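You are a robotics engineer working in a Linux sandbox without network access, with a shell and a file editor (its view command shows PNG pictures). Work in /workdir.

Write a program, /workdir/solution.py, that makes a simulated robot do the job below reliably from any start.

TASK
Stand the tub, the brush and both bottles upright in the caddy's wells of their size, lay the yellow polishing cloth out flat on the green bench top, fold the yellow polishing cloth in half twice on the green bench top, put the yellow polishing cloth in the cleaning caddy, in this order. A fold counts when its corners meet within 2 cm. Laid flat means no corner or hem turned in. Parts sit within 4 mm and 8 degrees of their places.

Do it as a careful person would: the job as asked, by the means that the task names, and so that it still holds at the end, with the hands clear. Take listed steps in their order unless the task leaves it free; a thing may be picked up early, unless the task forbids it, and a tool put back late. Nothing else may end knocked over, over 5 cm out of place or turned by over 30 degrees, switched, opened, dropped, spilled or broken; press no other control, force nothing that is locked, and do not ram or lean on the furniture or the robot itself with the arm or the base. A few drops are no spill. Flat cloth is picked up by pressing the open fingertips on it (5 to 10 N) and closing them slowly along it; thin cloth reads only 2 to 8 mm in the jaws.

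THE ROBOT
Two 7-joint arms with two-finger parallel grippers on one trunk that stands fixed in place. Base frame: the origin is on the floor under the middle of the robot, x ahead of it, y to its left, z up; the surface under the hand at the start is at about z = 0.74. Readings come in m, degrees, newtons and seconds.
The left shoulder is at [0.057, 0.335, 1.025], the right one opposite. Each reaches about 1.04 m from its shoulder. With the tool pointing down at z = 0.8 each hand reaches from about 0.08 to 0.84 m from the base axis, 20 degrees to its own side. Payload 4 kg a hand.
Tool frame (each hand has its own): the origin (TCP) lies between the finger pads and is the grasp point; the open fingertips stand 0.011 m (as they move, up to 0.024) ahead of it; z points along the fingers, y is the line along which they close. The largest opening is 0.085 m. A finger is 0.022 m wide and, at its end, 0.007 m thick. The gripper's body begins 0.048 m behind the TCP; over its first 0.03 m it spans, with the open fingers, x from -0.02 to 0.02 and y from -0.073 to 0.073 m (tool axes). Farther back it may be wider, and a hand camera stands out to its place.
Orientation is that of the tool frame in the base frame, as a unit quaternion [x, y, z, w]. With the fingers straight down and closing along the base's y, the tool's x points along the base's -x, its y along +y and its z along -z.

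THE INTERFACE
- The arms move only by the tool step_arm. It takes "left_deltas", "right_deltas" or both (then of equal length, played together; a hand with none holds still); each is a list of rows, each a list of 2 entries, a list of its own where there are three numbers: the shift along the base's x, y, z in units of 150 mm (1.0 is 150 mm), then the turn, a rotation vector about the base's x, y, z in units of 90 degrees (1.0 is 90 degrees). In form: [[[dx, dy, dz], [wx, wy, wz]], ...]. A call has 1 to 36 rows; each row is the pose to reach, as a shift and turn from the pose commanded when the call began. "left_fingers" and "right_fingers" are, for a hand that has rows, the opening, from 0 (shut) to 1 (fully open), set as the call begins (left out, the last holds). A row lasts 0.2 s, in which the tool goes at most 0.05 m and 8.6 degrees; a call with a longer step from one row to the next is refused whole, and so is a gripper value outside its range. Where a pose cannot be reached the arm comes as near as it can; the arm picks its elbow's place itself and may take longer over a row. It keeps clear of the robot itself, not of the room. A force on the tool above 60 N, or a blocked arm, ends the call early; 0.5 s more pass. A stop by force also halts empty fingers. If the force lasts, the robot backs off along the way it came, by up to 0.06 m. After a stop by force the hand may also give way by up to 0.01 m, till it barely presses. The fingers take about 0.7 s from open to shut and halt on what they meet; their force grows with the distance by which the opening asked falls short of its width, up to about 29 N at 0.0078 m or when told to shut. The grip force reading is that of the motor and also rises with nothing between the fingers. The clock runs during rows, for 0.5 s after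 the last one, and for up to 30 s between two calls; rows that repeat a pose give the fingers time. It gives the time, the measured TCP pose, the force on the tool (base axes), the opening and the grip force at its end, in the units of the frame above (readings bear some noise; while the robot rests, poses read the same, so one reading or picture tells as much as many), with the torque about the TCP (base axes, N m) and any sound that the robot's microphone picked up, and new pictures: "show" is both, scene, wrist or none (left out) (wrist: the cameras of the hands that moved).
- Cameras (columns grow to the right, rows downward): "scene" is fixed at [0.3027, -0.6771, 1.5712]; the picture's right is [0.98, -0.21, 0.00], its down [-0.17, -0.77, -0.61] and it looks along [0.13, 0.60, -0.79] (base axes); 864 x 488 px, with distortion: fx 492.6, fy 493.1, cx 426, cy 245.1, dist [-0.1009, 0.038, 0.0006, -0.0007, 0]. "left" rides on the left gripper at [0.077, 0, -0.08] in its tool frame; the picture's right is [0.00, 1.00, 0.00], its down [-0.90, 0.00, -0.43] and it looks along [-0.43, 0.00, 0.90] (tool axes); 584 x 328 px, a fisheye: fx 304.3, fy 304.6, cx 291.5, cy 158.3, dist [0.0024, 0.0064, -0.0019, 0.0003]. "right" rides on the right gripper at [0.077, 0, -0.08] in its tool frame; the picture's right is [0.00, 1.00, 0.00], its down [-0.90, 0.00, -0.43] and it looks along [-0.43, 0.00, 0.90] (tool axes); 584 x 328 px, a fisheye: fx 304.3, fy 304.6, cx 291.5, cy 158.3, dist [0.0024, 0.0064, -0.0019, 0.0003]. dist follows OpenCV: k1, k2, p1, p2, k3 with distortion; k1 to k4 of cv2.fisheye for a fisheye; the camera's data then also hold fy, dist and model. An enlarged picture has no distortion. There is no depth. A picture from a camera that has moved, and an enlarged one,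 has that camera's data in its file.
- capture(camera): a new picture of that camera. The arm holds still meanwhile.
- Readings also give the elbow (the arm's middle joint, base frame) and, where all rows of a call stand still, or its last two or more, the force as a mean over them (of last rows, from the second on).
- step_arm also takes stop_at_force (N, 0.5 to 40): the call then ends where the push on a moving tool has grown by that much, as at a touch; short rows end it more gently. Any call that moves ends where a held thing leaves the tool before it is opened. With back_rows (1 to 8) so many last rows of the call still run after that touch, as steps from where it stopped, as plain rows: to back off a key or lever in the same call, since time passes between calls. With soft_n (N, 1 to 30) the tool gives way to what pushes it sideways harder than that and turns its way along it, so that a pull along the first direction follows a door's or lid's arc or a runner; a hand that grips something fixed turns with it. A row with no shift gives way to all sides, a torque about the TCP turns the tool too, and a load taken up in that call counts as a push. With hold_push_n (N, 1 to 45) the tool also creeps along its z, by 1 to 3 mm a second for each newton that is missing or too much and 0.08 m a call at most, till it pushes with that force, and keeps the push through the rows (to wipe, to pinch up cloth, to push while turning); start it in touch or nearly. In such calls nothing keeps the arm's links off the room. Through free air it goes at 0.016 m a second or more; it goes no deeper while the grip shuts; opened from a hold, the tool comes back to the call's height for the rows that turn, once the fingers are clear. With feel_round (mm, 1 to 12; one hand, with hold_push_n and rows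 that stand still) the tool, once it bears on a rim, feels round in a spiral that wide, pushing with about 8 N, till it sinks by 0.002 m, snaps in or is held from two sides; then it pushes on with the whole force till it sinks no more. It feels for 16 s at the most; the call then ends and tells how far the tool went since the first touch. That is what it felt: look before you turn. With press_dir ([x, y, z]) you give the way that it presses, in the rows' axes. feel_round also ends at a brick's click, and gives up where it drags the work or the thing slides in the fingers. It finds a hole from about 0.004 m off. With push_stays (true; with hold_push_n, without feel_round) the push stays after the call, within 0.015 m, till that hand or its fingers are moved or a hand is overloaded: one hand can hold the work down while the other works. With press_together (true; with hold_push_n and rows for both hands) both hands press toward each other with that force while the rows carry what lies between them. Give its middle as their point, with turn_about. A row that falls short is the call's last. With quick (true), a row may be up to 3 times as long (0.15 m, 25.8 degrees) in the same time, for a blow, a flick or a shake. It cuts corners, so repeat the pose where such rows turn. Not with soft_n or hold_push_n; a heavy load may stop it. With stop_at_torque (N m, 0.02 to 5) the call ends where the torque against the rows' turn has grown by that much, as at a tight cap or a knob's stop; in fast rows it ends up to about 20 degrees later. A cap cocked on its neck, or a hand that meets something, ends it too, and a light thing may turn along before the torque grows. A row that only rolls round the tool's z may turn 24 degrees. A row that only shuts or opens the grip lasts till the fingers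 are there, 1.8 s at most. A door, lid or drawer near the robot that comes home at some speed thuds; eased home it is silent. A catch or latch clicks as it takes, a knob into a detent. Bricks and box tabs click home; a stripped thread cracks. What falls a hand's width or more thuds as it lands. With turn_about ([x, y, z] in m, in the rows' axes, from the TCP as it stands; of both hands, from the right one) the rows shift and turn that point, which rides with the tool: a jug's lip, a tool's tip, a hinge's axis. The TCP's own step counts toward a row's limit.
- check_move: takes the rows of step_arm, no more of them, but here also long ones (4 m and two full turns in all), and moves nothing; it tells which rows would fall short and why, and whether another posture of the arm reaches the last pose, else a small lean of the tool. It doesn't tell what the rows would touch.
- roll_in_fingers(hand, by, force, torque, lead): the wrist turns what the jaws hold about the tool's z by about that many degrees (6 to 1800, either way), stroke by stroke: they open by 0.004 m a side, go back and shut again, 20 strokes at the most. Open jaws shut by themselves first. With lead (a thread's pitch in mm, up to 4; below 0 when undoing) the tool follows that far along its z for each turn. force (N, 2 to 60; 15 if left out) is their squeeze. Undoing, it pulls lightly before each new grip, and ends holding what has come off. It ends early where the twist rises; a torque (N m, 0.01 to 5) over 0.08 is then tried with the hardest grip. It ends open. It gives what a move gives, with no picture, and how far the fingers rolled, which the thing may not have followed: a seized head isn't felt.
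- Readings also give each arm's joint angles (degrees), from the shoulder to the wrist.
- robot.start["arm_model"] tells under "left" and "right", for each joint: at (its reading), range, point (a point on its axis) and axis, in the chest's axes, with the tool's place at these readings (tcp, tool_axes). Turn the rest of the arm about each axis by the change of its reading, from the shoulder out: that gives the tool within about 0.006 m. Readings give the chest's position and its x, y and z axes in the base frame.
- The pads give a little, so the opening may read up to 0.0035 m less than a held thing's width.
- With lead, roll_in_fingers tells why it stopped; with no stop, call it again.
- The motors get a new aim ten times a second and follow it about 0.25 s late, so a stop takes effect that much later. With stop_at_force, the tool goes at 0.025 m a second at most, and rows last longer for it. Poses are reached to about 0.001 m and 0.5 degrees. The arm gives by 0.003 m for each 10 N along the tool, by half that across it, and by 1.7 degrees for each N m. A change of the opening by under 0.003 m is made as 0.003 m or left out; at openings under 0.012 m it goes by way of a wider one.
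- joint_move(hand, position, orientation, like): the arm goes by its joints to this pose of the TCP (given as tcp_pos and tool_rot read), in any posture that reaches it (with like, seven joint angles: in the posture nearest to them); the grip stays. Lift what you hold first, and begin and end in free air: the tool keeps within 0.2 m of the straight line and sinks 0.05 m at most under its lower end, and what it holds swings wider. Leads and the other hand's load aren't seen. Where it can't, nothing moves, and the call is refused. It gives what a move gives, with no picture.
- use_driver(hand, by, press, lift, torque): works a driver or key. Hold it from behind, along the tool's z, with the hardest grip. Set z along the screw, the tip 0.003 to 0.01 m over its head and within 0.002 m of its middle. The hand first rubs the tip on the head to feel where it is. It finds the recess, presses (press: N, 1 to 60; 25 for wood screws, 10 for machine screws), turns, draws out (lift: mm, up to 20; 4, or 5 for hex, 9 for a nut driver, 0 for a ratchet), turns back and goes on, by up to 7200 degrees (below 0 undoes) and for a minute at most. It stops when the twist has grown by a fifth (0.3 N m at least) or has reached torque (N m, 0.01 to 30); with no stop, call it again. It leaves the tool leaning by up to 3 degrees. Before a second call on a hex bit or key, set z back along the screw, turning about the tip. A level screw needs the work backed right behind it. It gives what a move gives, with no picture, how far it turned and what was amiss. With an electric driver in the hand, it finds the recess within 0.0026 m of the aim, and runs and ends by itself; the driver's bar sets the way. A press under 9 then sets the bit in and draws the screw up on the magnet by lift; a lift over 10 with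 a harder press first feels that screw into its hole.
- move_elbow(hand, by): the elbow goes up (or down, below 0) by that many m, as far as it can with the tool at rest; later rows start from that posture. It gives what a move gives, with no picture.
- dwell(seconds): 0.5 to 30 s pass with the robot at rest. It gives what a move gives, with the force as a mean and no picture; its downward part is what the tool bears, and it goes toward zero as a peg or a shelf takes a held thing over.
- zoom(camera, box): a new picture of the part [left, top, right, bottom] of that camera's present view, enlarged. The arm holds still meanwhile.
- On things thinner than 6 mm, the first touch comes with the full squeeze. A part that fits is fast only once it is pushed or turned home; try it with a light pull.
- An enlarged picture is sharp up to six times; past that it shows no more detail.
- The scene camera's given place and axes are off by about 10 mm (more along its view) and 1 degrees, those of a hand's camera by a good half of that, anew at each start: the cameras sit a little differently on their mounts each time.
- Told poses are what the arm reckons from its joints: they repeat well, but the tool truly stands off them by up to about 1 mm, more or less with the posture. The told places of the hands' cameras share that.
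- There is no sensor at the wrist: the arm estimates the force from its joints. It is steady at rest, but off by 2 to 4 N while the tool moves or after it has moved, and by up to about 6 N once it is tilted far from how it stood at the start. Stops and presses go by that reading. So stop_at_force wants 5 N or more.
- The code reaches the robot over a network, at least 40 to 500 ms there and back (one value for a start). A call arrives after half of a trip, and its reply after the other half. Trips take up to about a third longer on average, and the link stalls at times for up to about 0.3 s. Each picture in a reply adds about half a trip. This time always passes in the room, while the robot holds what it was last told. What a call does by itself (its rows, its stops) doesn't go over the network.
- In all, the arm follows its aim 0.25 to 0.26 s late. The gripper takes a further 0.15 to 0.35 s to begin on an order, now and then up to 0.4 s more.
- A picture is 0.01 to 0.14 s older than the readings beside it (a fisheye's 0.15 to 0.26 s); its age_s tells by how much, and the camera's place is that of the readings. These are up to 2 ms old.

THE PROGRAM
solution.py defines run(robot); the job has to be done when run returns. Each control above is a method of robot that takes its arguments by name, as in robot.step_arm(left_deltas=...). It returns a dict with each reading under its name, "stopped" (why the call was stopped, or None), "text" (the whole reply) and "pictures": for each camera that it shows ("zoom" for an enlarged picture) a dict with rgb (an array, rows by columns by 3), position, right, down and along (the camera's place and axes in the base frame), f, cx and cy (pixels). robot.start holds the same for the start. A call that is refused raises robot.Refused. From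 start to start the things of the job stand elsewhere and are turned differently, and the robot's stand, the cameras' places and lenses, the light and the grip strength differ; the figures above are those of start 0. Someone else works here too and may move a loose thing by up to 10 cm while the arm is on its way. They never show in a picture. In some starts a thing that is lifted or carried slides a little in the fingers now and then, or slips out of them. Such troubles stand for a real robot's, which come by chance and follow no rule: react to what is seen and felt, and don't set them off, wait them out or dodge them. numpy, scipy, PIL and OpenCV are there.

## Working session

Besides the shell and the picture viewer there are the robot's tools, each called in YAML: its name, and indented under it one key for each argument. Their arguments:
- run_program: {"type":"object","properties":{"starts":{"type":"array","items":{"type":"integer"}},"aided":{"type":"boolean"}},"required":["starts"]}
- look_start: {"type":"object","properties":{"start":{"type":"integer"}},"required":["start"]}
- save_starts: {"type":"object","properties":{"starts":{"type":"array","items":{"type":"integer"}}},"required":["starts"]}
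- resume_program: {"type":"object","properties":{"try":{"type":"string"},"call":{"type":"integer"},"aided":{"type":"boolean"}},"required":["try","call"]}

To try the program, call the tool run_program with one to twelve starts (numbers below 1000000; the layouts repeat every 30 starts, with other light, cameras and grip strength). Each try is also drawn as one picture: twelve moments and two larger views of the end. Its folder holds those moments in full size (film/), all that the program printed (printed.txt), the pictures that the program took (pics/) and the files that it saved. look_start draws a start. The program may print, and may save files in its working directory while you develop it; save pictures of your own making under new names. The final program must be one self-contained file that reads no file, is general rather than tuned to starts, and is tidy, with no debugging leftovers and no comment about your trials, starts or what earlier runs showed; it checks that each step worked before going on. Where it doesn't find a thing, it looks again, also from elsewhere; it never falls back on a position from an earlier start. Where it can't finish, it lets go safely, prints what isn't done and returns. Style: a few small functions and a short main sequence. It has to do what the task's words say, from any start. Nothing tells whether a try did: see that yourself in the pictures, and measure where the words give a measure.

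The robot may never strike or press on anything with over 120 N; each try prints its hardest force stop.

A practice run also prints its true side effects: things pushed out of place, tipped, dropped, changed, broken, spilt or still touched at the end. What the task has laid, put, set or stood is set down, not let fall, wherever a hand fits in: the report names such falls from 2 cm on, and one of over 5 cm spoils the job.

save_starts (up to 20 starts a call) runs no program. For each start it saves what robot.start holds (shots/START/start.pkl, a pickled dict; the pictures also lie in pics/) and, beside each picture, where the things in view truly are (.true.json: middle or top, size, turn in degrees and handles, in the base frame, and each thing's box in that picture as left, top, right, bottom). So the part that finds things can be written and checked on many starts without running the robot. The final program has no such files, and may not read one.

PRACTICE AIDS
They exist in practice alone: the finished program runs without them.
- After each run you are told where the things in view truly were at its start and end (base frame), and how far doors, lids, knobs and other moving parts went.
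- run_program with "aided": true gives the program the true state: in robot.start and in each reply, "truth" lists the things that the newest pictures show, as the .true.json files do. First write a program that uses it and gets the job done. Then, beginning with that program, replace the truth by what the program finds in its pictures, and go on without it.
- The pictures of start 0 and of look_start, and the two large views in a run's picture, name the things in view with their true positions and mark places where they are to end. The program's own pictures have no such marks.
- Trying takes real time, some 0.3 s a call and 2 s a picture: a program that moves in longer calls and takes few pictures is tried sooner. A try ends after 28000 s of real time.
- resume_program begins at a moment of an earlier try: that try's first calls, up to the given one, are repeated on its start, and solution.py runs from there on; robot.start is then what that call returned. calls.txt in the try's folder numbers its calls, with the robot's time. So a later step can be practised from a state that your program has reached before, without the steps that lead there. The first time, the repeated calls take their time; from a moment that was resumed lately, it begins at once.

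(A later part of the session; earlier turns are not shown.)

```bash
cd /workdir && wc -l src/*.py && cat src/a_head.py src/b_pic.py src/c_rig.py
```

```text
   75 src/a_head.py
  218 src/b_pic.py
  137 src/c_rig.py
  142 src/d_items.py
   86 src/e_outline.py
  375 src/f_cloth.py
   19 src/z_main.py
 1052 total
"""Stow four items in the caddy's wells, then spread, fold and stow the polishing cloth."""
from contextlib import suppress
from functools import cached_property
from itertools import combinations, permutations, product
from typing import NamedTuple

import cv2
import numpy as np
from scipy.ndimage import distance_transform_edt, gaussian_filter, gaussian_filter1d, minimum_filter1d
from scipy.optimize import least_squares
from scipy.spatial.transform import Rotation


class Item(NamedTuple):
    name: str
    radius: float
    height: float
    body: float         # height of the coloured part
    well: float         # place of its well along the caddy's row


TUB = Item("tub", 0.0216, 0.072, 0.072, 0.0755)
SPRAY = Item("spray bottle", 0.0162, 0.096, 0.072, 0.0115)
BRUSH = Item("brush", 0.0121, 0.073, 0.042, -0.0425)
DROPPER = Item("dropper bottle", 0.0097, 0.070, 0.046, -0.0885)
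ITEMS = (TUB, DROPPER, BRUSH, SPRAY)  # the tallest goes last, so that it is in no one's way

BENCH = 0.74                    # height of the bench top
FLOOR = BENCH + 0.004           # floor of the tray, the wells and the compartment
RIM = BENCH + 0.028             # top of the caddy
CADDY = np.array([0.216, 0.292])  # along and across the row of wells
COMPARTMENT = np.array([0, 0.034])  # its middle, from the caddy's
PLAY = 0.0011                   # by which a well's radius exceeds its item's
SIDE = 0.31                     # of the square cloth
COLOURS = {"bench": (143, 165, 125), "grey": (105, 98, 90), "wood": (150, 115, 85), "cloth": (215, 165, 55),
           TUB.name: (78, 115, 80), SPRAY.name: (70, 92, 115), BRUSH.name: (142, 66, 54), DROPPER.name: (180, 106, 46)}

HANDS = ("left", "right")
SIDES = {"left": 1, "right": -1}
OTHER = {"left": "right", "right": "left"}
SHOULDER = {"left": np.array([0.057, 0.335, 1.025]), "right": np.array([0.057, -0.335, 1.025])}
OPEN = 0.085                    # largest opening of the jaws
TIP = 0.024                     # from the TCP to the shut fingertips


class Trouble(Exception):
    """A step did not work."""


# ---------------------------------------------------------------- plane geometry

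def unit(degrees):
    return np.array([np.cos(np.radians(degrees)), np.sin(np.radians(degrees))])


def azimuth(v):
    return np.degrees(np.arctan2(v[1], v[0]))


def norm(v):
    return np.linalg.norm(v, axis=-1)


def direction(v):
    return v / norm(v)[..., None]


def across(v):
    return np.array([-v[1], v[0]])


def nearest(angle, to, period=180):
    return (angle - to + period / 2) % period - period / 2 + to


# ---------------------------------------------------------------- pictures

class Picture:
    """A hand camera's picture, colour-balanced on the bench, with its mount's error taken out."""

    def __init__(self, raw, mount=np.zeros(6), gap=OPEN):
        self.raw = raw
        told = np.array([raw["right"], raw["down"], raw["along"]]).T
        self.position = raw["position"] + told @ mount[:3]
        self.axes = told @ Rotation.from_rotvec(mount[3:]).as_matrix()
        self.matrix = np.array([[raw["f"], 0, raw["cx"]], [0, raw["fy"], raw["cy"]], [0, 0, 1]])
        self.dist = np.array(raw["dist"], float)
        self.gap = gap

    @cached_property
    def rgb(self):
        rgb = cv2.GaussianBlur(self.raw["rgb"], (0, 0), 0.7)
        hsv = cv2.cvtColor(rgb, cv2.COLOR_RGB2HSV)
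        bench = cv2.inRange(hsv, (33, 30, 90), (68, 90, 255)) > 0
        gain = COLOURS["bench"] / np.median(rgb[bench], axis=0) if bench.sum() > 2000 else 1
        return (rgb * gain).astype(np.float32)

    @cached_property
    def labels(self):
        tints = np.diff(np.log(self.rgb + 8))[:, :, None] - np.diff(np.log(np.array(list(COLOURS.values())) + 8))
        return norm(tints).argmin(axis=2)

    def mask(self, colour):
        """1 where that is the nearest of the known colours."""
        return (self.labels == list(COLOURS).index(colour)) * self.clear

    @cached_property
    def clear(self):
        """1 where the fingers hide nothing."""
        rows, columns = np.indices(self.rgb.shape[:2])
        beyond_pad = np.abs(columns - self.raw["cx"]) - 1200 * self.gap
        finger = (rows > 198) & (beyond_pad > -14) & (beyond_pad < 38 + 1.2 * np.maximum(rows - 228, 0))
        return np.float32(~finger & ((rows < 272) | (beyond_pad < -14)))

    @cached_property
    def over_bench(self):
        """1 within the bench top's outline."""
        bench = cv2.findNonZero(cv2.erode(self.mask("bench"), np.ones((9, 9))))
        inside = np.zeros_like(self.clear)
        if bench is not None:
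            cv2.fillConvexPoly(inside, cv2.convexHull(bench), 1)
        return cv2.dilate(inside, np.ones((31, 31)))

    def pixel(self, points):
        q = (points - self.position) @ self.axes
        off = norm(q[..., :2]) + 1e-12
        angle = np.arctan2(off, q[..., 2])
        bent = angle * (1 + sum(k * angle ** (2 * n + 2) for n, k in enumerate(self.dist)))
        return q[..., :2] * (bent / off)[..., None] * np.diag(self.matrix)[:2] + self.matrix[:2, 2]

    def ray(self, pixels):
        pixels = np.asarray(pixels, float)
        flat = cv2.fisheye.undistortPoints(pixels.reshape(-1, 1, 2), self.matrix, self.dist)[:, 0]
        return (np.c_[flat, np.ones(len(flat))] @ self.axes.T).reshape(*pixels.shape[:-1], 3)

    def on_level(self, pixels, z):
        ray = self.ray(pixels)
        return self.position[:2] + ray[..., :2] * (z - self.position[2]) / ray[..., 2:]

    def sample(self, image, xy, z):
        """The image's values at a 2-D array of points on the level z."""
        uv = self.pixel(np.dstack([xy, np.full(xy.shape[:2], z)])).astype(np.float32)
        return cv2.remap(image, uv[..., 0], uv[..., 1], cv2.INTER_LINEAR)


def grid(centre, half, step):
    """Points of a square patch: rows run along x, columns along y."""
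    ticks = np.arange(-round(half / step), round(half / step) + 1) * step
    return np.dstack(np.meshgrid(ticks, ticks, indexing="ij")) + centre


def peak(scores):
    return np.unravel_index(np.argmax(scores), scores.shape)


class Caddy(NamedTuple):
    centre: np.ndarray
    turn: float                 # azimuth of the row of wells, which lies to the right

    def place(self, along, left):
        return self.centre + along * unit(self.turn) + left * unit(self.turn + 90)

    def local(self, xy):
        return (xy - self.centre) @ np.transpose([unit(self.turn), unit(self.turn + 90)])

    def well(self, item):
        return self.place(item.well, -0.11)


def find_caddy(picture, facing=0):
    """The dark rectangle of the caddy's size, turned about that way, or None."""
    points = grid(np.array([0.5, 0.1]), 0.5, 0.004)
    dark = picture.sample(picture.mask("grey") * (picture.rgb[..., 1] < 140), points, RIM)
    bench = picture.sample(picture.mask("bench"), points, RIM)
    best = (0.7, None)
    for turn in np.arange(-90, 90, 2.0):
        local = np.abs(grid(0, 0.21, 0.004) @ np.array([unit(turn), unit(turn + 90)]).T)
        outside = (local - CADDY / 2).max(axis=2)
        body, border = np.float32(outside < 0), np.float32((outside > 0) & (outside < 0.02))
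        scores = cv2.filter2D(dark - bench, -1, body / body.sum())
        scores += cv2.filter2D(bench - dark, -1, border / border.sum()) / 2
        if scores.max() > best[0]:
            best = (scores.max(), Caddy(points[peak(scores)], nearest(turn, facing)))
    return best[1]


def find_well(picture, radius, near, reach):
    """Centre of the dark disc of this radius within reach of a point, and how clear it is."""
    shade = np.log(picture.rgb.mean(axis=2) + 10)
    spokes = np.array([unit(a) for a in range(0, 360, 10)])

    def at(image, centres, radii):
        points = centres[:, None, None] + spokes[:, None] * radii[:, None]
        return picture.sample(image, points.reshape(len(centres), -1, 2), RIM).reshape(points.shape[:3])

    centres = grid(near, reach, 0.001).reshape(-1, 2)
    ring = radius + np.array([-0.0012, 0.0015])
    step = np.diff(at(shade, centres, ring))[..., 0] * (at(picture.clear, centres, ring).min(axis=2) > 0.99)
    scores = np.clip(step, -0.15, 0.15).mean(axis=1) / 0.15
    centre = centres[np.argmax(scores)]

    radii = radius + np.arange(-0.003, 0.003, 0.0002)
    slope = np.diff(at(np.exp(shade), centre[None], radii)[0])
    edge = np.clip(slope - slope.max(axis=1, keepdims=True) / 2, 0, None) + 1e-9
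    rim = centre + spokes * (edge @ (radii[1:] - 0.0001) / edge.sum(axis=1))[:, None]
    weight = np.clip(step[np.argmax(scores)] / 0.15, 0, 1)
    fit = least_squares(lambda p: weight * (norm(rim - p[:2]) - p[2]), [*centre, radius], loss="cauchy", f_scale=0.0004)
    return fit.x[:2], scores.max()


def find_empty_caddy(picture):
    """The caddy, turned so that its four empty wells are where they belong, or None."""
    found = find_caddy(picture)
    for caddy in (found, found._replace(turn=found.turn + 180)) if found else ():
        if all(find_well(picture, item.radius + PLAY, caddy.well(item), 0.018)[1] > 0.6 for item in ITEMS):
            return caddy


def fit_mount(sightings):
    """The camera mount's error that agrees best with (picture, item, pixel) sightings of wells, and the misfit."""
    def misfit(p):
        wells = dict(zip(ITEMS, p[6:].reshape(-1, 2)))
        errors = [Picture(raw, p[:6]).pixel(np.r_[wells[item], RIM]) - pixel for raw, item, pixel in sightings]
        return np.r_[np.ravel(errors) / 0.3, p[:3] / 0.005, p[3:6] / 0.01]

    guess = {item: Picture(raw).on_level(pixel, RIM) for raw, item, pixel in sightings}
    fit = least_squares(misfit, np.r_[np.zeros(6), np.ravel([guess[item] for item in ITEMS])], loss="soft_l1", x_scale=0.01)
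    return fit.x[:6], 0.3 * np.abs(fit.fun[:-6]).max()


def largest_blob(mask):
    count, labels, stats, _ = cv2.connectedComponentsWithStats(mask.astype(np.uint8))
    return labels == (1 + np.argmax(stats[1:, cv2.CC_STAT_AREA]) if count > 1 else -1)


def silhouette(picture, item, foot, axis=(0, 0, 1), sunk=0):
    """Mask of the item's coloured part, were its foot there, its axis that way and so much of it hidden."""
    turn = Rotation.align_vectors([axis], [(0, 0, 1)])[0]
    rims = [(*(item.radius * unit(a)), z) for a in range(0, 360, 20) for z in (sunk, item.body)]
    hull = cv2.convexHull(np.int32(picture.pixel(foot + turn.apply(rims)) * 16))
    return cv2.fillConvexPoly(np.zeros(picture.clear.shape, np.uint8), hull, 1, shift=4) > 0


def item_mask(picture, item):
    mask = picture.mask(item.name) * picture.over_bench
    cloth = largest_blob(picture.mask("cloth"))
    if cloth.sum() > 300:
        mask *= cv2.morphologyEx(np.uint8(cloth), cv2.MORPH_CLOSE, np.ones((15, 15))) == 0
    return largest_blob(cv2.morphologyEx(mask, cv2.MORPH_OPEN, np.ones((3, 3))))


def spot_item(picture, item):
    """Rough place of the item, or None."""
    rows, columns = np.nonzero(item_mask(picture, item))
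    if len(rows) > 25:
        xy = picture.on_level([columns.mean(), rows.mean()], FLOOR + item.body / 2)
        expected = (2 * item.radius * picture.raw["f"] / norm(picture.position - np.r_[xy, FLOOR])) ** 2
        return xy if len(rows) > 0.25 * expected else None


def sight_item(picture, item, near, low=FLOOR + 0.008):
    """The vertical plane through the camera and a standing item's axis, as (normal, offset)."""
    normal = across(direction(near - picture.position[:2]))
    offsets = np.arange(-0.04, 0.04, 0.0001)
    line = (near + offsets[:, None] * normal)[None]
    profile = np.mean([picture.sample(picture.rgb, line, z)[0] for z in low + np.arange(0, 0.025, 0.002)], axis=0)
    chroma = np.log(profile + 20)
    chroma -= 0.7 * chroma.mean(axis=1, keepdims=True)
    edge = norm(np.gradient(cv2.GaussianBlur(chroma, (1, 0), 0, sigmaY=5), axis=0))
    half = round(item.radius / 0.0001)
    pairs = np.sqrt(edge[:-2 * half] * edge[2 * half:]) * (np.abs(offsets[half:-half]) < 0.008)
    middle = np.argmax(pairs) + half
    flanks = [at - 10 + np.argmax(edge[at - 10:at + 11]) for at in (middle - half, middle + half)]
    return normal, normal @ near + offsets[flanks].mean()


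def overlap(picture, item, foot, axis=(0, 0, 1)):
    seen, model = item_mask(picture, item), silhouette(picture, item, foot, axis)
    return (seen & model).sum() / max((seen | model).sum(), 1)


def stands_in_well(picture, item, caddy):
    expected = silhouette(picture, item, np.r_[caddy.well(item), FLOOR], sunk=RIM - FLOOR)
    print("RESULT   in well", item.name, "%.2f" % (picture.mask(item.name)[expected].sum() / expected.sum()))  # DEV
    return picture.mask(item.name)[expected].sum() > 0.1 * expected.sum()


def measure_slide(picture, item, foot):
    """How far below that place the foot of the held item is, from the end that shows beyond the fingertips."""
    votes = 2 * picture.mask(item.name)[:195] - 1
    return max(np.arange(-0.004, 0.045, 0.001), key=lambda slide: votes[silhouette(picture, item, foot - [0, 0, slide])[:195]].sum())


# ---------------------------------------------------------------- arms
# A pose is [x, y, z, heading, pitch, roll] of the shut fingertips, in m and degrees. The heading is
# the azimuth of the camera's side; pitch leans the fingers toward it, roll to the left of it.

UP = np.array([0, 0, 1.0, 0, 0, 0])
DOWN = Rotation.from_euler("x", np.pi)
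ELBOW_OUT = [-15, 35, -40, 90, 25, 70, 0]
PARK = {"left": np.array([0.45, 0.5, 1.02, 0, 0, 0]), "right": np.array([0.45, -0.5, 1.02, 0, 0, 0])}


def pose(xy, z, heading=0.0, pitch=0.0, roll=0.0):
    return np.array([*xy, z, heading, pitch, roll], float)


def rotation(q):
    return Rotation.from_euler("ZXY", [q[3], q[5], -q[4]], degrees=True) * DOWN


def tcp(q):
    return q[:3] - rotation(q).apply([0, 0, TIP])


def leaned(q, lean):
    """The pose with its fingers leaned further by a horizontal vector, in degrees."""
    return q + [0, 0, 0, 0, np.dot(lean, unit(q[3])), np.dot(lean, unit(q[3] + 90))]


def in_reach(hand, q):
    wrist = q[:3] - rotation(q).apply([0, 0, 0.3335])
    return 0.27 <= norm(wrist - SHOULDER[hand]) <= 0.708


def easy_heading(hand, xy):
    """The heading at which the wrist's last joint is in the middle of its range."""
    return azimuth(xy - SHOULDER[hand][:2]) - 25 * SIDES[hand]


LEANS = sorted(np.arange(-45, 45.1, 0.5), key=abs)


def reachable(hand, q, level=False):
    """The pose, leaned as little as the arm needs; with level, both fingertips stay equally high."""
    along = unit(q[3]) if level else direction(q[:2] - SHOULDER[hand][:2])
    return next((t for t in (leaned(q, a * along) for a in LEANS) if in_reach(hand, t)), q)


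def viewpoint(hand, xy, distance, heading=0.0, pitch=17.5):
    """A pose from which the hand's camera sees a place on the bench, clear of the fingers."""
    for lean in LEANS:
        q = leaned(pose((0, 0), 0, heading, pitch), lean * direction(xy - SHOULDER[hand][:2]))
        q[:3] = np.r_[xy, BENCH] - rotation(q).apply(distance * np.array([-0.3, 0, 0.954]) + [0.077, 0, -0.08 - TIP])
        if in_reach(hand, q):
            break
    return q


class Rig:
    """The robot, moved through poses, and what it knows of the bench."""

    def __init__(self, robot):
        self.robot = robot
        self.pose = {hand: np.zeros(6) for hand in HANDS}
        self.mount = {hand: np.zeros(6) for hand in HANDS}
        self.picture = self.caddy = None
        self.spot = np.array([0.49, -0.2])  # middle of the free place for the cloth
        self.drawn = 1                      # 1 or -1: the cloth was last drawn away from the robot or toward it
        self.note(robot.start)

    def note(self, reply):
        self.reply = reply
        for hand in HANDS:
            turn = Rotation.from_quat(reply[hand + "_tool_rot"])
            heading, roll, pitch = (turn * DOWN).as_euler("ZXY", degrees=True)
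            tip = reply[hand + "_tcp_pos"] + turn.apply([0, 0, TIP])
            self.pose[hand] = np.array([*tip, nearest(heading, self.pose[hand][3], 360), -pitch, roll])

    def gap(self, hand):
        return self.reply[hand + "_finger_gap"]

    def pace(self, ways, step):
        """Evenly paced poses along each hand's way, as many for each hand."""
        ways = {hand: np.vstack([self.pose[hand], way]) for hand, way in ways.items()}
        legs = np.diff(list(ways.values()), axis=1)
        counts = np.ceil(np.maximum(norm(legs[..., :3]) / step, norm(legs[..., 3:]) / 5.5).max(axis=0) + 1e-6)
        return {hand: [q for a, b, n in zip(way, way[1:], counts) for q in np.linspace(a, b, int(n) + 1)[1:]] for hand, way in ways.items()}

    def move(self, ways, gap=None, step=0.04, wait=0, **options):
        """Take hands through their poses together. Tells whether a move with stop_at_force met something."""
        ways = {hand: [q if np.array_equal(q, self.pose[hand]) else reachable(hand, q) for q in way] for hand, way in self.pace(ways, step).items()}
        rows = {hand: way + way[-1:] * wait for hand, way in self.pace(ways, 0.046).items()}
        for first in range(0, len(next(iter(rows.values()))), 36):
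            for hand, way in rows.items():
                start, part = self.pose[hand], way[first:first + 36]
                turns = [(rotation(q) * rotation(start).inv()).as_rotvec() / (np.pi / 2) for q in part]
                options[hand + "_deltas"] = [[list((tcp(q) - tcp(start)) / 0.15), list(w)] for q, w in zip(part, turns)]
                if gap is not None:
                    options[hand + "_fingers"] = min(gap / OPEN, 1.0)
                self.pose[hand] = part[-1]
            self.note(self.robot.step_arm(**options))
            if self.reply["stopped"] and "stop_at_force" in options:
                return True
            short = max(norm(self.pose[hand][:3] - way[:first + 36][-1][:3]) for hand, way in rows.items())
            if self.reply["stopped"] or ("out of reach" in self.reply["text"] and short > 0.012):
                raise Trouble(self.reply["stopped"] or "a pose was out of reach")
        return False

    def shift(self, hands, by=(0, 0, 0), **options):
        return self.move({hand: self.pose[hand] + [*by, 0, 0, 0] for hand in hands}, **options)

    def rise(self, hands=HANDS, z=0.93):
        low = [hand for hand in hands if self.pose[hand][2] < z - 0.005]
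        if low:
            self.move({hand: self.pose[hand] + (z - self.pose[hand][2]) * UP for hand in low})

    def swing(self, hand, q):
        """Go to a pose in free air by the joints, which unwinds the arm's posture."""
        self.rise([hand])
        try:
            reply = self.robot.joint_move(hand=hand, position=list(tcp(q)), orientation=list(rotation(q).as_quat()), like=ELBOW_OUT)
        except self.robot.Refused:
            return self.move({hand: q})
        self.pose[hand] = q
        self.note(reply)

    def park(self, hand):
        if norm(self.pose[hand][:3] - PARK[hand][:3]) > 0.02:
            self.swing(hand, PARK[hand])

    def look(self, hand, q=None, wait=1, **options):
        """The picture of the hand's camera, from that pose if one is given."""
        if q is not None:
            with suppress(Trouble):
                self.move({hand: q}, wait=wait, **options)
        self.picture = Picture(self.robot.capture(camera=hand)["pictures"][hand], self.mount[hand], self.gap(hand))
        return self.picture
```

```bash
cd /workdir && cat src/d_items.py src/e_outline.py
```

```text
# ---------------------------------------------------------------- the caddy and its items

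GRASP_Z = RIM + 0.007           # fingertips just over the caddy's top when the item is seated
HOVER = 0.115                   # lift that clears the tallest item


def search(rig, hand, around, find, what, distance=0.52, pitch=17.5, gap=OPEN):
    """What `find` makes of the first picture in which it finds anything, trying several viewpoints."""
    rig.park(OTHER[hand])
    for shift, heading in (((0, 0), 0), ((0.1, 0), 0), ((0, -0.1), -60), ((0, 0.1), 60), ((-0.08, 0), 0), ((0.15, 0), -90)):
        found = find(rig.look(hand, viewpoint(hand, np.add(around, shift), distance, heading, pitch), gap=gap, wait=3))
        if found is not None:
            return found
    raise Trouble(f"the {what} was not found")


def locate_caddy(rig):
    rig.caddy = search(rig, "left", rig.caddy.centre, lambda picture: find_caddy(picture, rig.caddy.turn), "caddy", gap=None)


def calibrate(rig, hand):
    """Find the hand camera's true place on its mount by seeing the empty wells from all sides."""
    for _ in range(3):
        rig.caddy = search(rig, hand, rig.caddy.centre if rig.caddy else (0.5, 0.13), find_empty_caddy, "caddy")
        sightings = []
        for distance, heading, pitch in ((0.45, 0, 17.5), (0.26, 90, 0), (0.3, 0, 17.5), (0.26, -90, 0)):
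            picture = rig.look(hand, viewpoint(hand, rig.caddy.place(0, -0.11), distance, heading, pitch))
            found = {item: find_well(picture, item.radius + PLAY, rig.caddy.well(item), 0.02) for item in ITEMS}
            sightings += [(picture.raw, item, picture.pixel(np.r_[xy, RIM])) for item, (xy, score) in found.items() if score > 0.75]
        mount, misfit = fit_mount(sightings) if len(sightings) >= 14 else (None, np.inf)
        print("RESULT mount", hand, len(sightings), mount is not None and mount * [1000, 1000, 1000, 57.3, 57.3, 57.3], misfit)  # DEV
        if misfit < 1.5:
            rig.mount[hand] = mount
            return
    raise Trouble(f"the {hand} camera could not be calibrated")


def locate_item(rig, item, heading):
    """The exact place where the item stands, from two pictures of it."""
    near = search(rig, "left", rig.caddy.centre - [0.16, 0], lambda picture: spot_item(picture, item), item.name, 0.42, -8)
    pictures, planes = [], []
    for side in (-heading, heading):
        pictures.append(rig.look("left", reachable("left", pose(near + 0.045 * unit(side), GRASP_Z + HOVER, side), True)))
        near = spot_item(pictures[-1], item)
        if near is None:
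            raise Trouble(f"the {item.name} was no longer there")
        normal = across(direction(near - pictures[-1].position[:2]))
        planes.append((normal, normal @ near))
    near = np.linalg.solve(*zip(*planes))
    for _ in range(2):
        near = np.linalg.solve(*zip(*(sight_item(picture, item, near) for picture in pictures)))
    print("RESULT", item.name, near, "overlap", np.array([overlap(picture, item, np.r_[near, FLOOR]) for picture in pictures]))  # DEV
    if min(overlap(picture, item, np.r_[near, FLOOR]) for picture in pictures) < 0.3:
        raise Trouble(f"the {item.name} was not seen standing")
    return near


def holds(rig, item):
    return abs(rig.gap("left") - 2 * item.radius) < 0.005


def grasp_item(rig, item, q):
    """Take the item that stands at that pose and lift it. Returns its foot's place relative to the fingertips."""
    rig.move({"left": [q + HOVER * UP, q + 0.07 * UP]}, gap=2 * item.radius + 0.016)
    if rig.move({"left": q}, step=0.015, stop_at_force=12):
        raise Trouble(f"the way down to the {item.name} was blocked")
    rig.move({"left": q})
    rig.shift(["left"], gap=2 * item.radius - 0.008)
    if not holds(rig, item):
        raise Trouble(f"the {item.name} was missed")
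    held = rig.pose["left"].copy()
    rig.shift(["left"], [0, 0, HOVER], step=0.025)
    return np.r_[np.dot(q[:2] - held[:2], unit(held[3])) * unit(held[3]), FLOOR - held[2]]


def sight_well(rig, item, foot):
    """Hover with the item by its well. Returns the pose that seats it, allowing for a slide in the fingers."""
    q = rig.pose["left"].copy()
    for _ in range(3):
        q[:2] = rig.caddy.well(item) - foot[:2] - 0.015 * unit(q[3])
        picture = rig.look("left", q, step=0.03)
        well, score = find_well(picture, item.radius + PLAY, rig.caddy.well(item), 0.018)
        slide = measure_slide(picture, item, rig.pose["left"][:3] + foot)
        print("RESULT   well", well - rig.caddy.well(item), score, "slide", slide)  # DEV
        if score > 0.8:
            return np.r_[well - foot[:2], FLOOR - foot[2] + slide, q[3:]]
        locate_caddy(rig)
    raise Trouble(f"the well for the {item.name} was not found")


def release_item(rig, item):
    rig.shift(["left"], gap=2 * item.radius + 0.012, wait=1)
    rig.rise(["left"], GRASP_Z + HOVER)


def insert_item(rig, item, foot):
    """Lower the held item into its well, and let go once it is down on the well's floor."""
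    for attempt in range(3):
        seated = sight_well(rig, item, foot)
        rig.move({"left": [seated + 0.09 * UP, seated + 0.04 * UP]}, step=0.025)
        rig.move({"left": seated - 0.008 * UP}, step=0.005, stop_at_force=6)
        if attempt and rig.pose["left"][2] > seated[2] + 0.013:
            rig.shift(["left"], hold_push_n=10, feel_round=4, wait=2)
            rig.move({"left": np.r_[rig.pose["left"][:2], seated[2] - 0.008, seated[3:]]}, step=0.004, stop_at_force=8)
        print("RESULT   seated", (rig.pose["left"] - seated)[:3] * 1000, rig.gap("left"))  # DEV
        if rig.pose["left"][2] < seated[2] + 0.013:
            return release_item(rig, item)
        rig.rise(["left"], seated[2] + HOVER)
    raise Trouble(f"the {item.name} did not go into its well")


def stow_item(rig, item, heading):
    """Move the item to its well; where that fails, stand it back where it was."""
    q = reachable("left", pose(locate_item(rig, item, heading), GRASP_Z, heading), True)
    try:
        insert_item(rig, item, grasp_item(rig, item, q))
    except Trouble:
        if holds(rig, item):
            rig.rise(["left"])
            rig.move({"left": [pose(q[:2], 0.93, *q[3:]), q + 0.06 * UP]})
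            rig.move({"left": q - 0.012 * UP}, step=0.005, stop_at_force=6)
        release_item(rig, item)
        raise


def stow_items(rig):
    """Stow the items, with the jaws aslant to their row, until all are seen to stand in their wells."""
    missing = ITEMS
    for heading in (-45, -45, 45, -45):
        for item in missing:
            try:
                stow_item(rig, item, heading)
            except Trouble as trouble:
                print("Trying again:", trouble)
        locate_caddy(rig)
        picture = rig.look("left", viewpoint("left", rig.caddy.place(0, -0.11), 0.34, 90, -15), gap=OPEN)
        missing = [item for item in ITEMS if not stands_in_well(picture, item, rig.caddy)]
        if not missing:
            return
    raise Trouble("not in its well: " + ", ".join(item.name for item in missing))


# ---------------------------------------------------------------- the cloth's outline

class Corner(NamedTuple):
    place: np.ndarray
    inward: np.ndarray          # along the bisector
    flaw: float                 # by how much the outline there differs from a neat corner
    index: int                  # in the outline


class Quad(NamedTuple):
    corners: np.ndarray         # anticlockwise
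    flaws: np.ndarray           # the outline's largest departure from it, round each corner

    @property
    def sides(self):
        return norm(self.corners - np.roll(self.corners, 1, axis=0))

    def facing(self, degrees):
        """The corners, beginning with the two of the side that faces that way."""
        first = np.argmax((self.corners + np.roll(self.corners, -1, axis=0)) @ unit(degrees))
        return np.roll(self.corners, -first, axis=0)


def cloth_mask(picture, scale=1):
    rgb = cv2.resize(picture.rgb, None, fx=scale, fy=scale, interpolation=cv2.INTER_CUBIC)
    yellow = np.uint8(rgb[..., 2] + 8 < 0.54 * (rgb[..., 1] + 8))
    sheen = cv2.dilate(yellow, np.ones((4 * scale + 1,) * 2)) & (rgb[..., 0] > 1.15 * rgb[..., 1])
    return largest_blob(yellow | sheen)


def trace_cloth(picture, z):
    """The cloth's outline, anticlockwise in steps of 1 mm, and whether all of it is in view; or None."""
    mask = np.uint8(cloth_mask(picture, 3))
    if mask.sum() < 9000:
        return None
    pixels = (cv2.findContours(mask, cv2.RETR_EXTERNAL, cv2.CHAIN_APPROX_NONE)[0][0][:, 0] - 1) / 3
    open_view = cv2.erode(picture.clear, np.ones((5, 5)), borderValue=0)
    points = gaussian_filter1d(picture.on_level(pixels, z), 2, axis=0, mode="wrap")
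    length = np.cumsum(norm(points - np.roll(points, 1, axis=0)))
    outline = np.transpose([np.interp(np.arange(0, length[-1], 0.001), length, p, period=length[-1]) for p in points.T])
    return outline, open_view[tuple(np.int32(pixels).T[::-1])].min() > 0


def is_smooth(picture, outline, z):
    """Whether no ridge or turned-back layer shows within the outline."""
    points = grid(outline.mean(axis=0), 0.25, 0.001)
    shade = np.log(picture.sample(picture.rgb[..., 1], points, z) + 10)
    inside = cv2.fillPoly(np.zeros_like(shade), [np.int32((outline - points[0, 0])[:, ::-1] * 1000)], 1)
    relief = np.abs(gaussian_filter(shade, 1.5) - gaussian_filter(shade, 3))[distance_transform_edt(inside) > 21]
    print("RESULT   relief", int(1000 * np.percentile(np.r_[relief, 0], 99)))  # DEV
    return (relief > 0.032).sum() < 0.01 * relief.size


def find_corners(outline, leg=20):
    """Places where two straight edges of the outline meet at about a right angle, the neatest first."""
    steps = np.arange(-leg, leg + 1)
    pieces = (outline @ [1, 1j])[(np.arange(len(outline))[:, None] + steps) % len(outline)]
    fits = []
    for angle in (80, 90, 100, 110):
        model = 0.001 * np.abs(steps) * np.exp(-0.5j * np.radians(angle) * np.sign(steps))
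        turn = np.exp(1j * np.angle(pieces @ np.conj(model - model.mean())))
        tip = pieces.mean(axis=1) - turn * model.mean()
        flaw = np.abs(pieces - tip[:, None] - turn[:, None] * model).max(axis=1) + 2e-5 * abs(angle - 90)
        fits.append([flaw, tip.real, tip.imag, turn.real, turn.imag])
    fits = np.array(fits)
    fits = fits[fits[:, 0].argmin(axis=0), :, np.arange(len(outline))]
    best = np.nonzero(fits[:, 0] == minimum_filter1d(fits[:, 0], 2 * leg, mode="wrap"))[0]
    return [Corner(fits[k, 1:3], fits[k, 3:], fits[k, 0], k) for k in best[np.argsort(fits[best, 0])] if fits[k, 0] < 0.005]


def fit_quad(outline):
    """The four straight sides that fit the outline best."""
    box = cv2.boxPoints(cv2.minAreaRect(np.float32(outline * 1000))) / 1000
    ends = np.sort([np.argmin(norm(outline - corner)) for corner in box])
    normals, offsets = [], []
    for first, count in zip(ends, np.diff(ends, append=ends[0] + len(outline))):
        side = np.roll(outline, -first, axis=0)[count // 8:max(count * 7 // 8, 2)]
        normals.append(np.linalg.svd(side - side.mean(axis=0), full_matrices=False)[2][1])
        offsets.append(normals[-1] @ side.mean(axis=0))
    corners = np.array([np.linalg.lstsq([normals[k - 1], normals[k]], [offsets[k - 1], offsets[k]], rcond=None)[0] for k in range(4)])
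    astray = np.abs(outline @ np.transpose(normals) - offsets).min(axis=1)
    distances = norm(outline[:, None] - corners)
    flaws = [astray[distances.argmin(axis=1) == k].max(initial=distances[:, k].min()) for k in range(4)]
    return Quad(corners, np.array(flaws))
```

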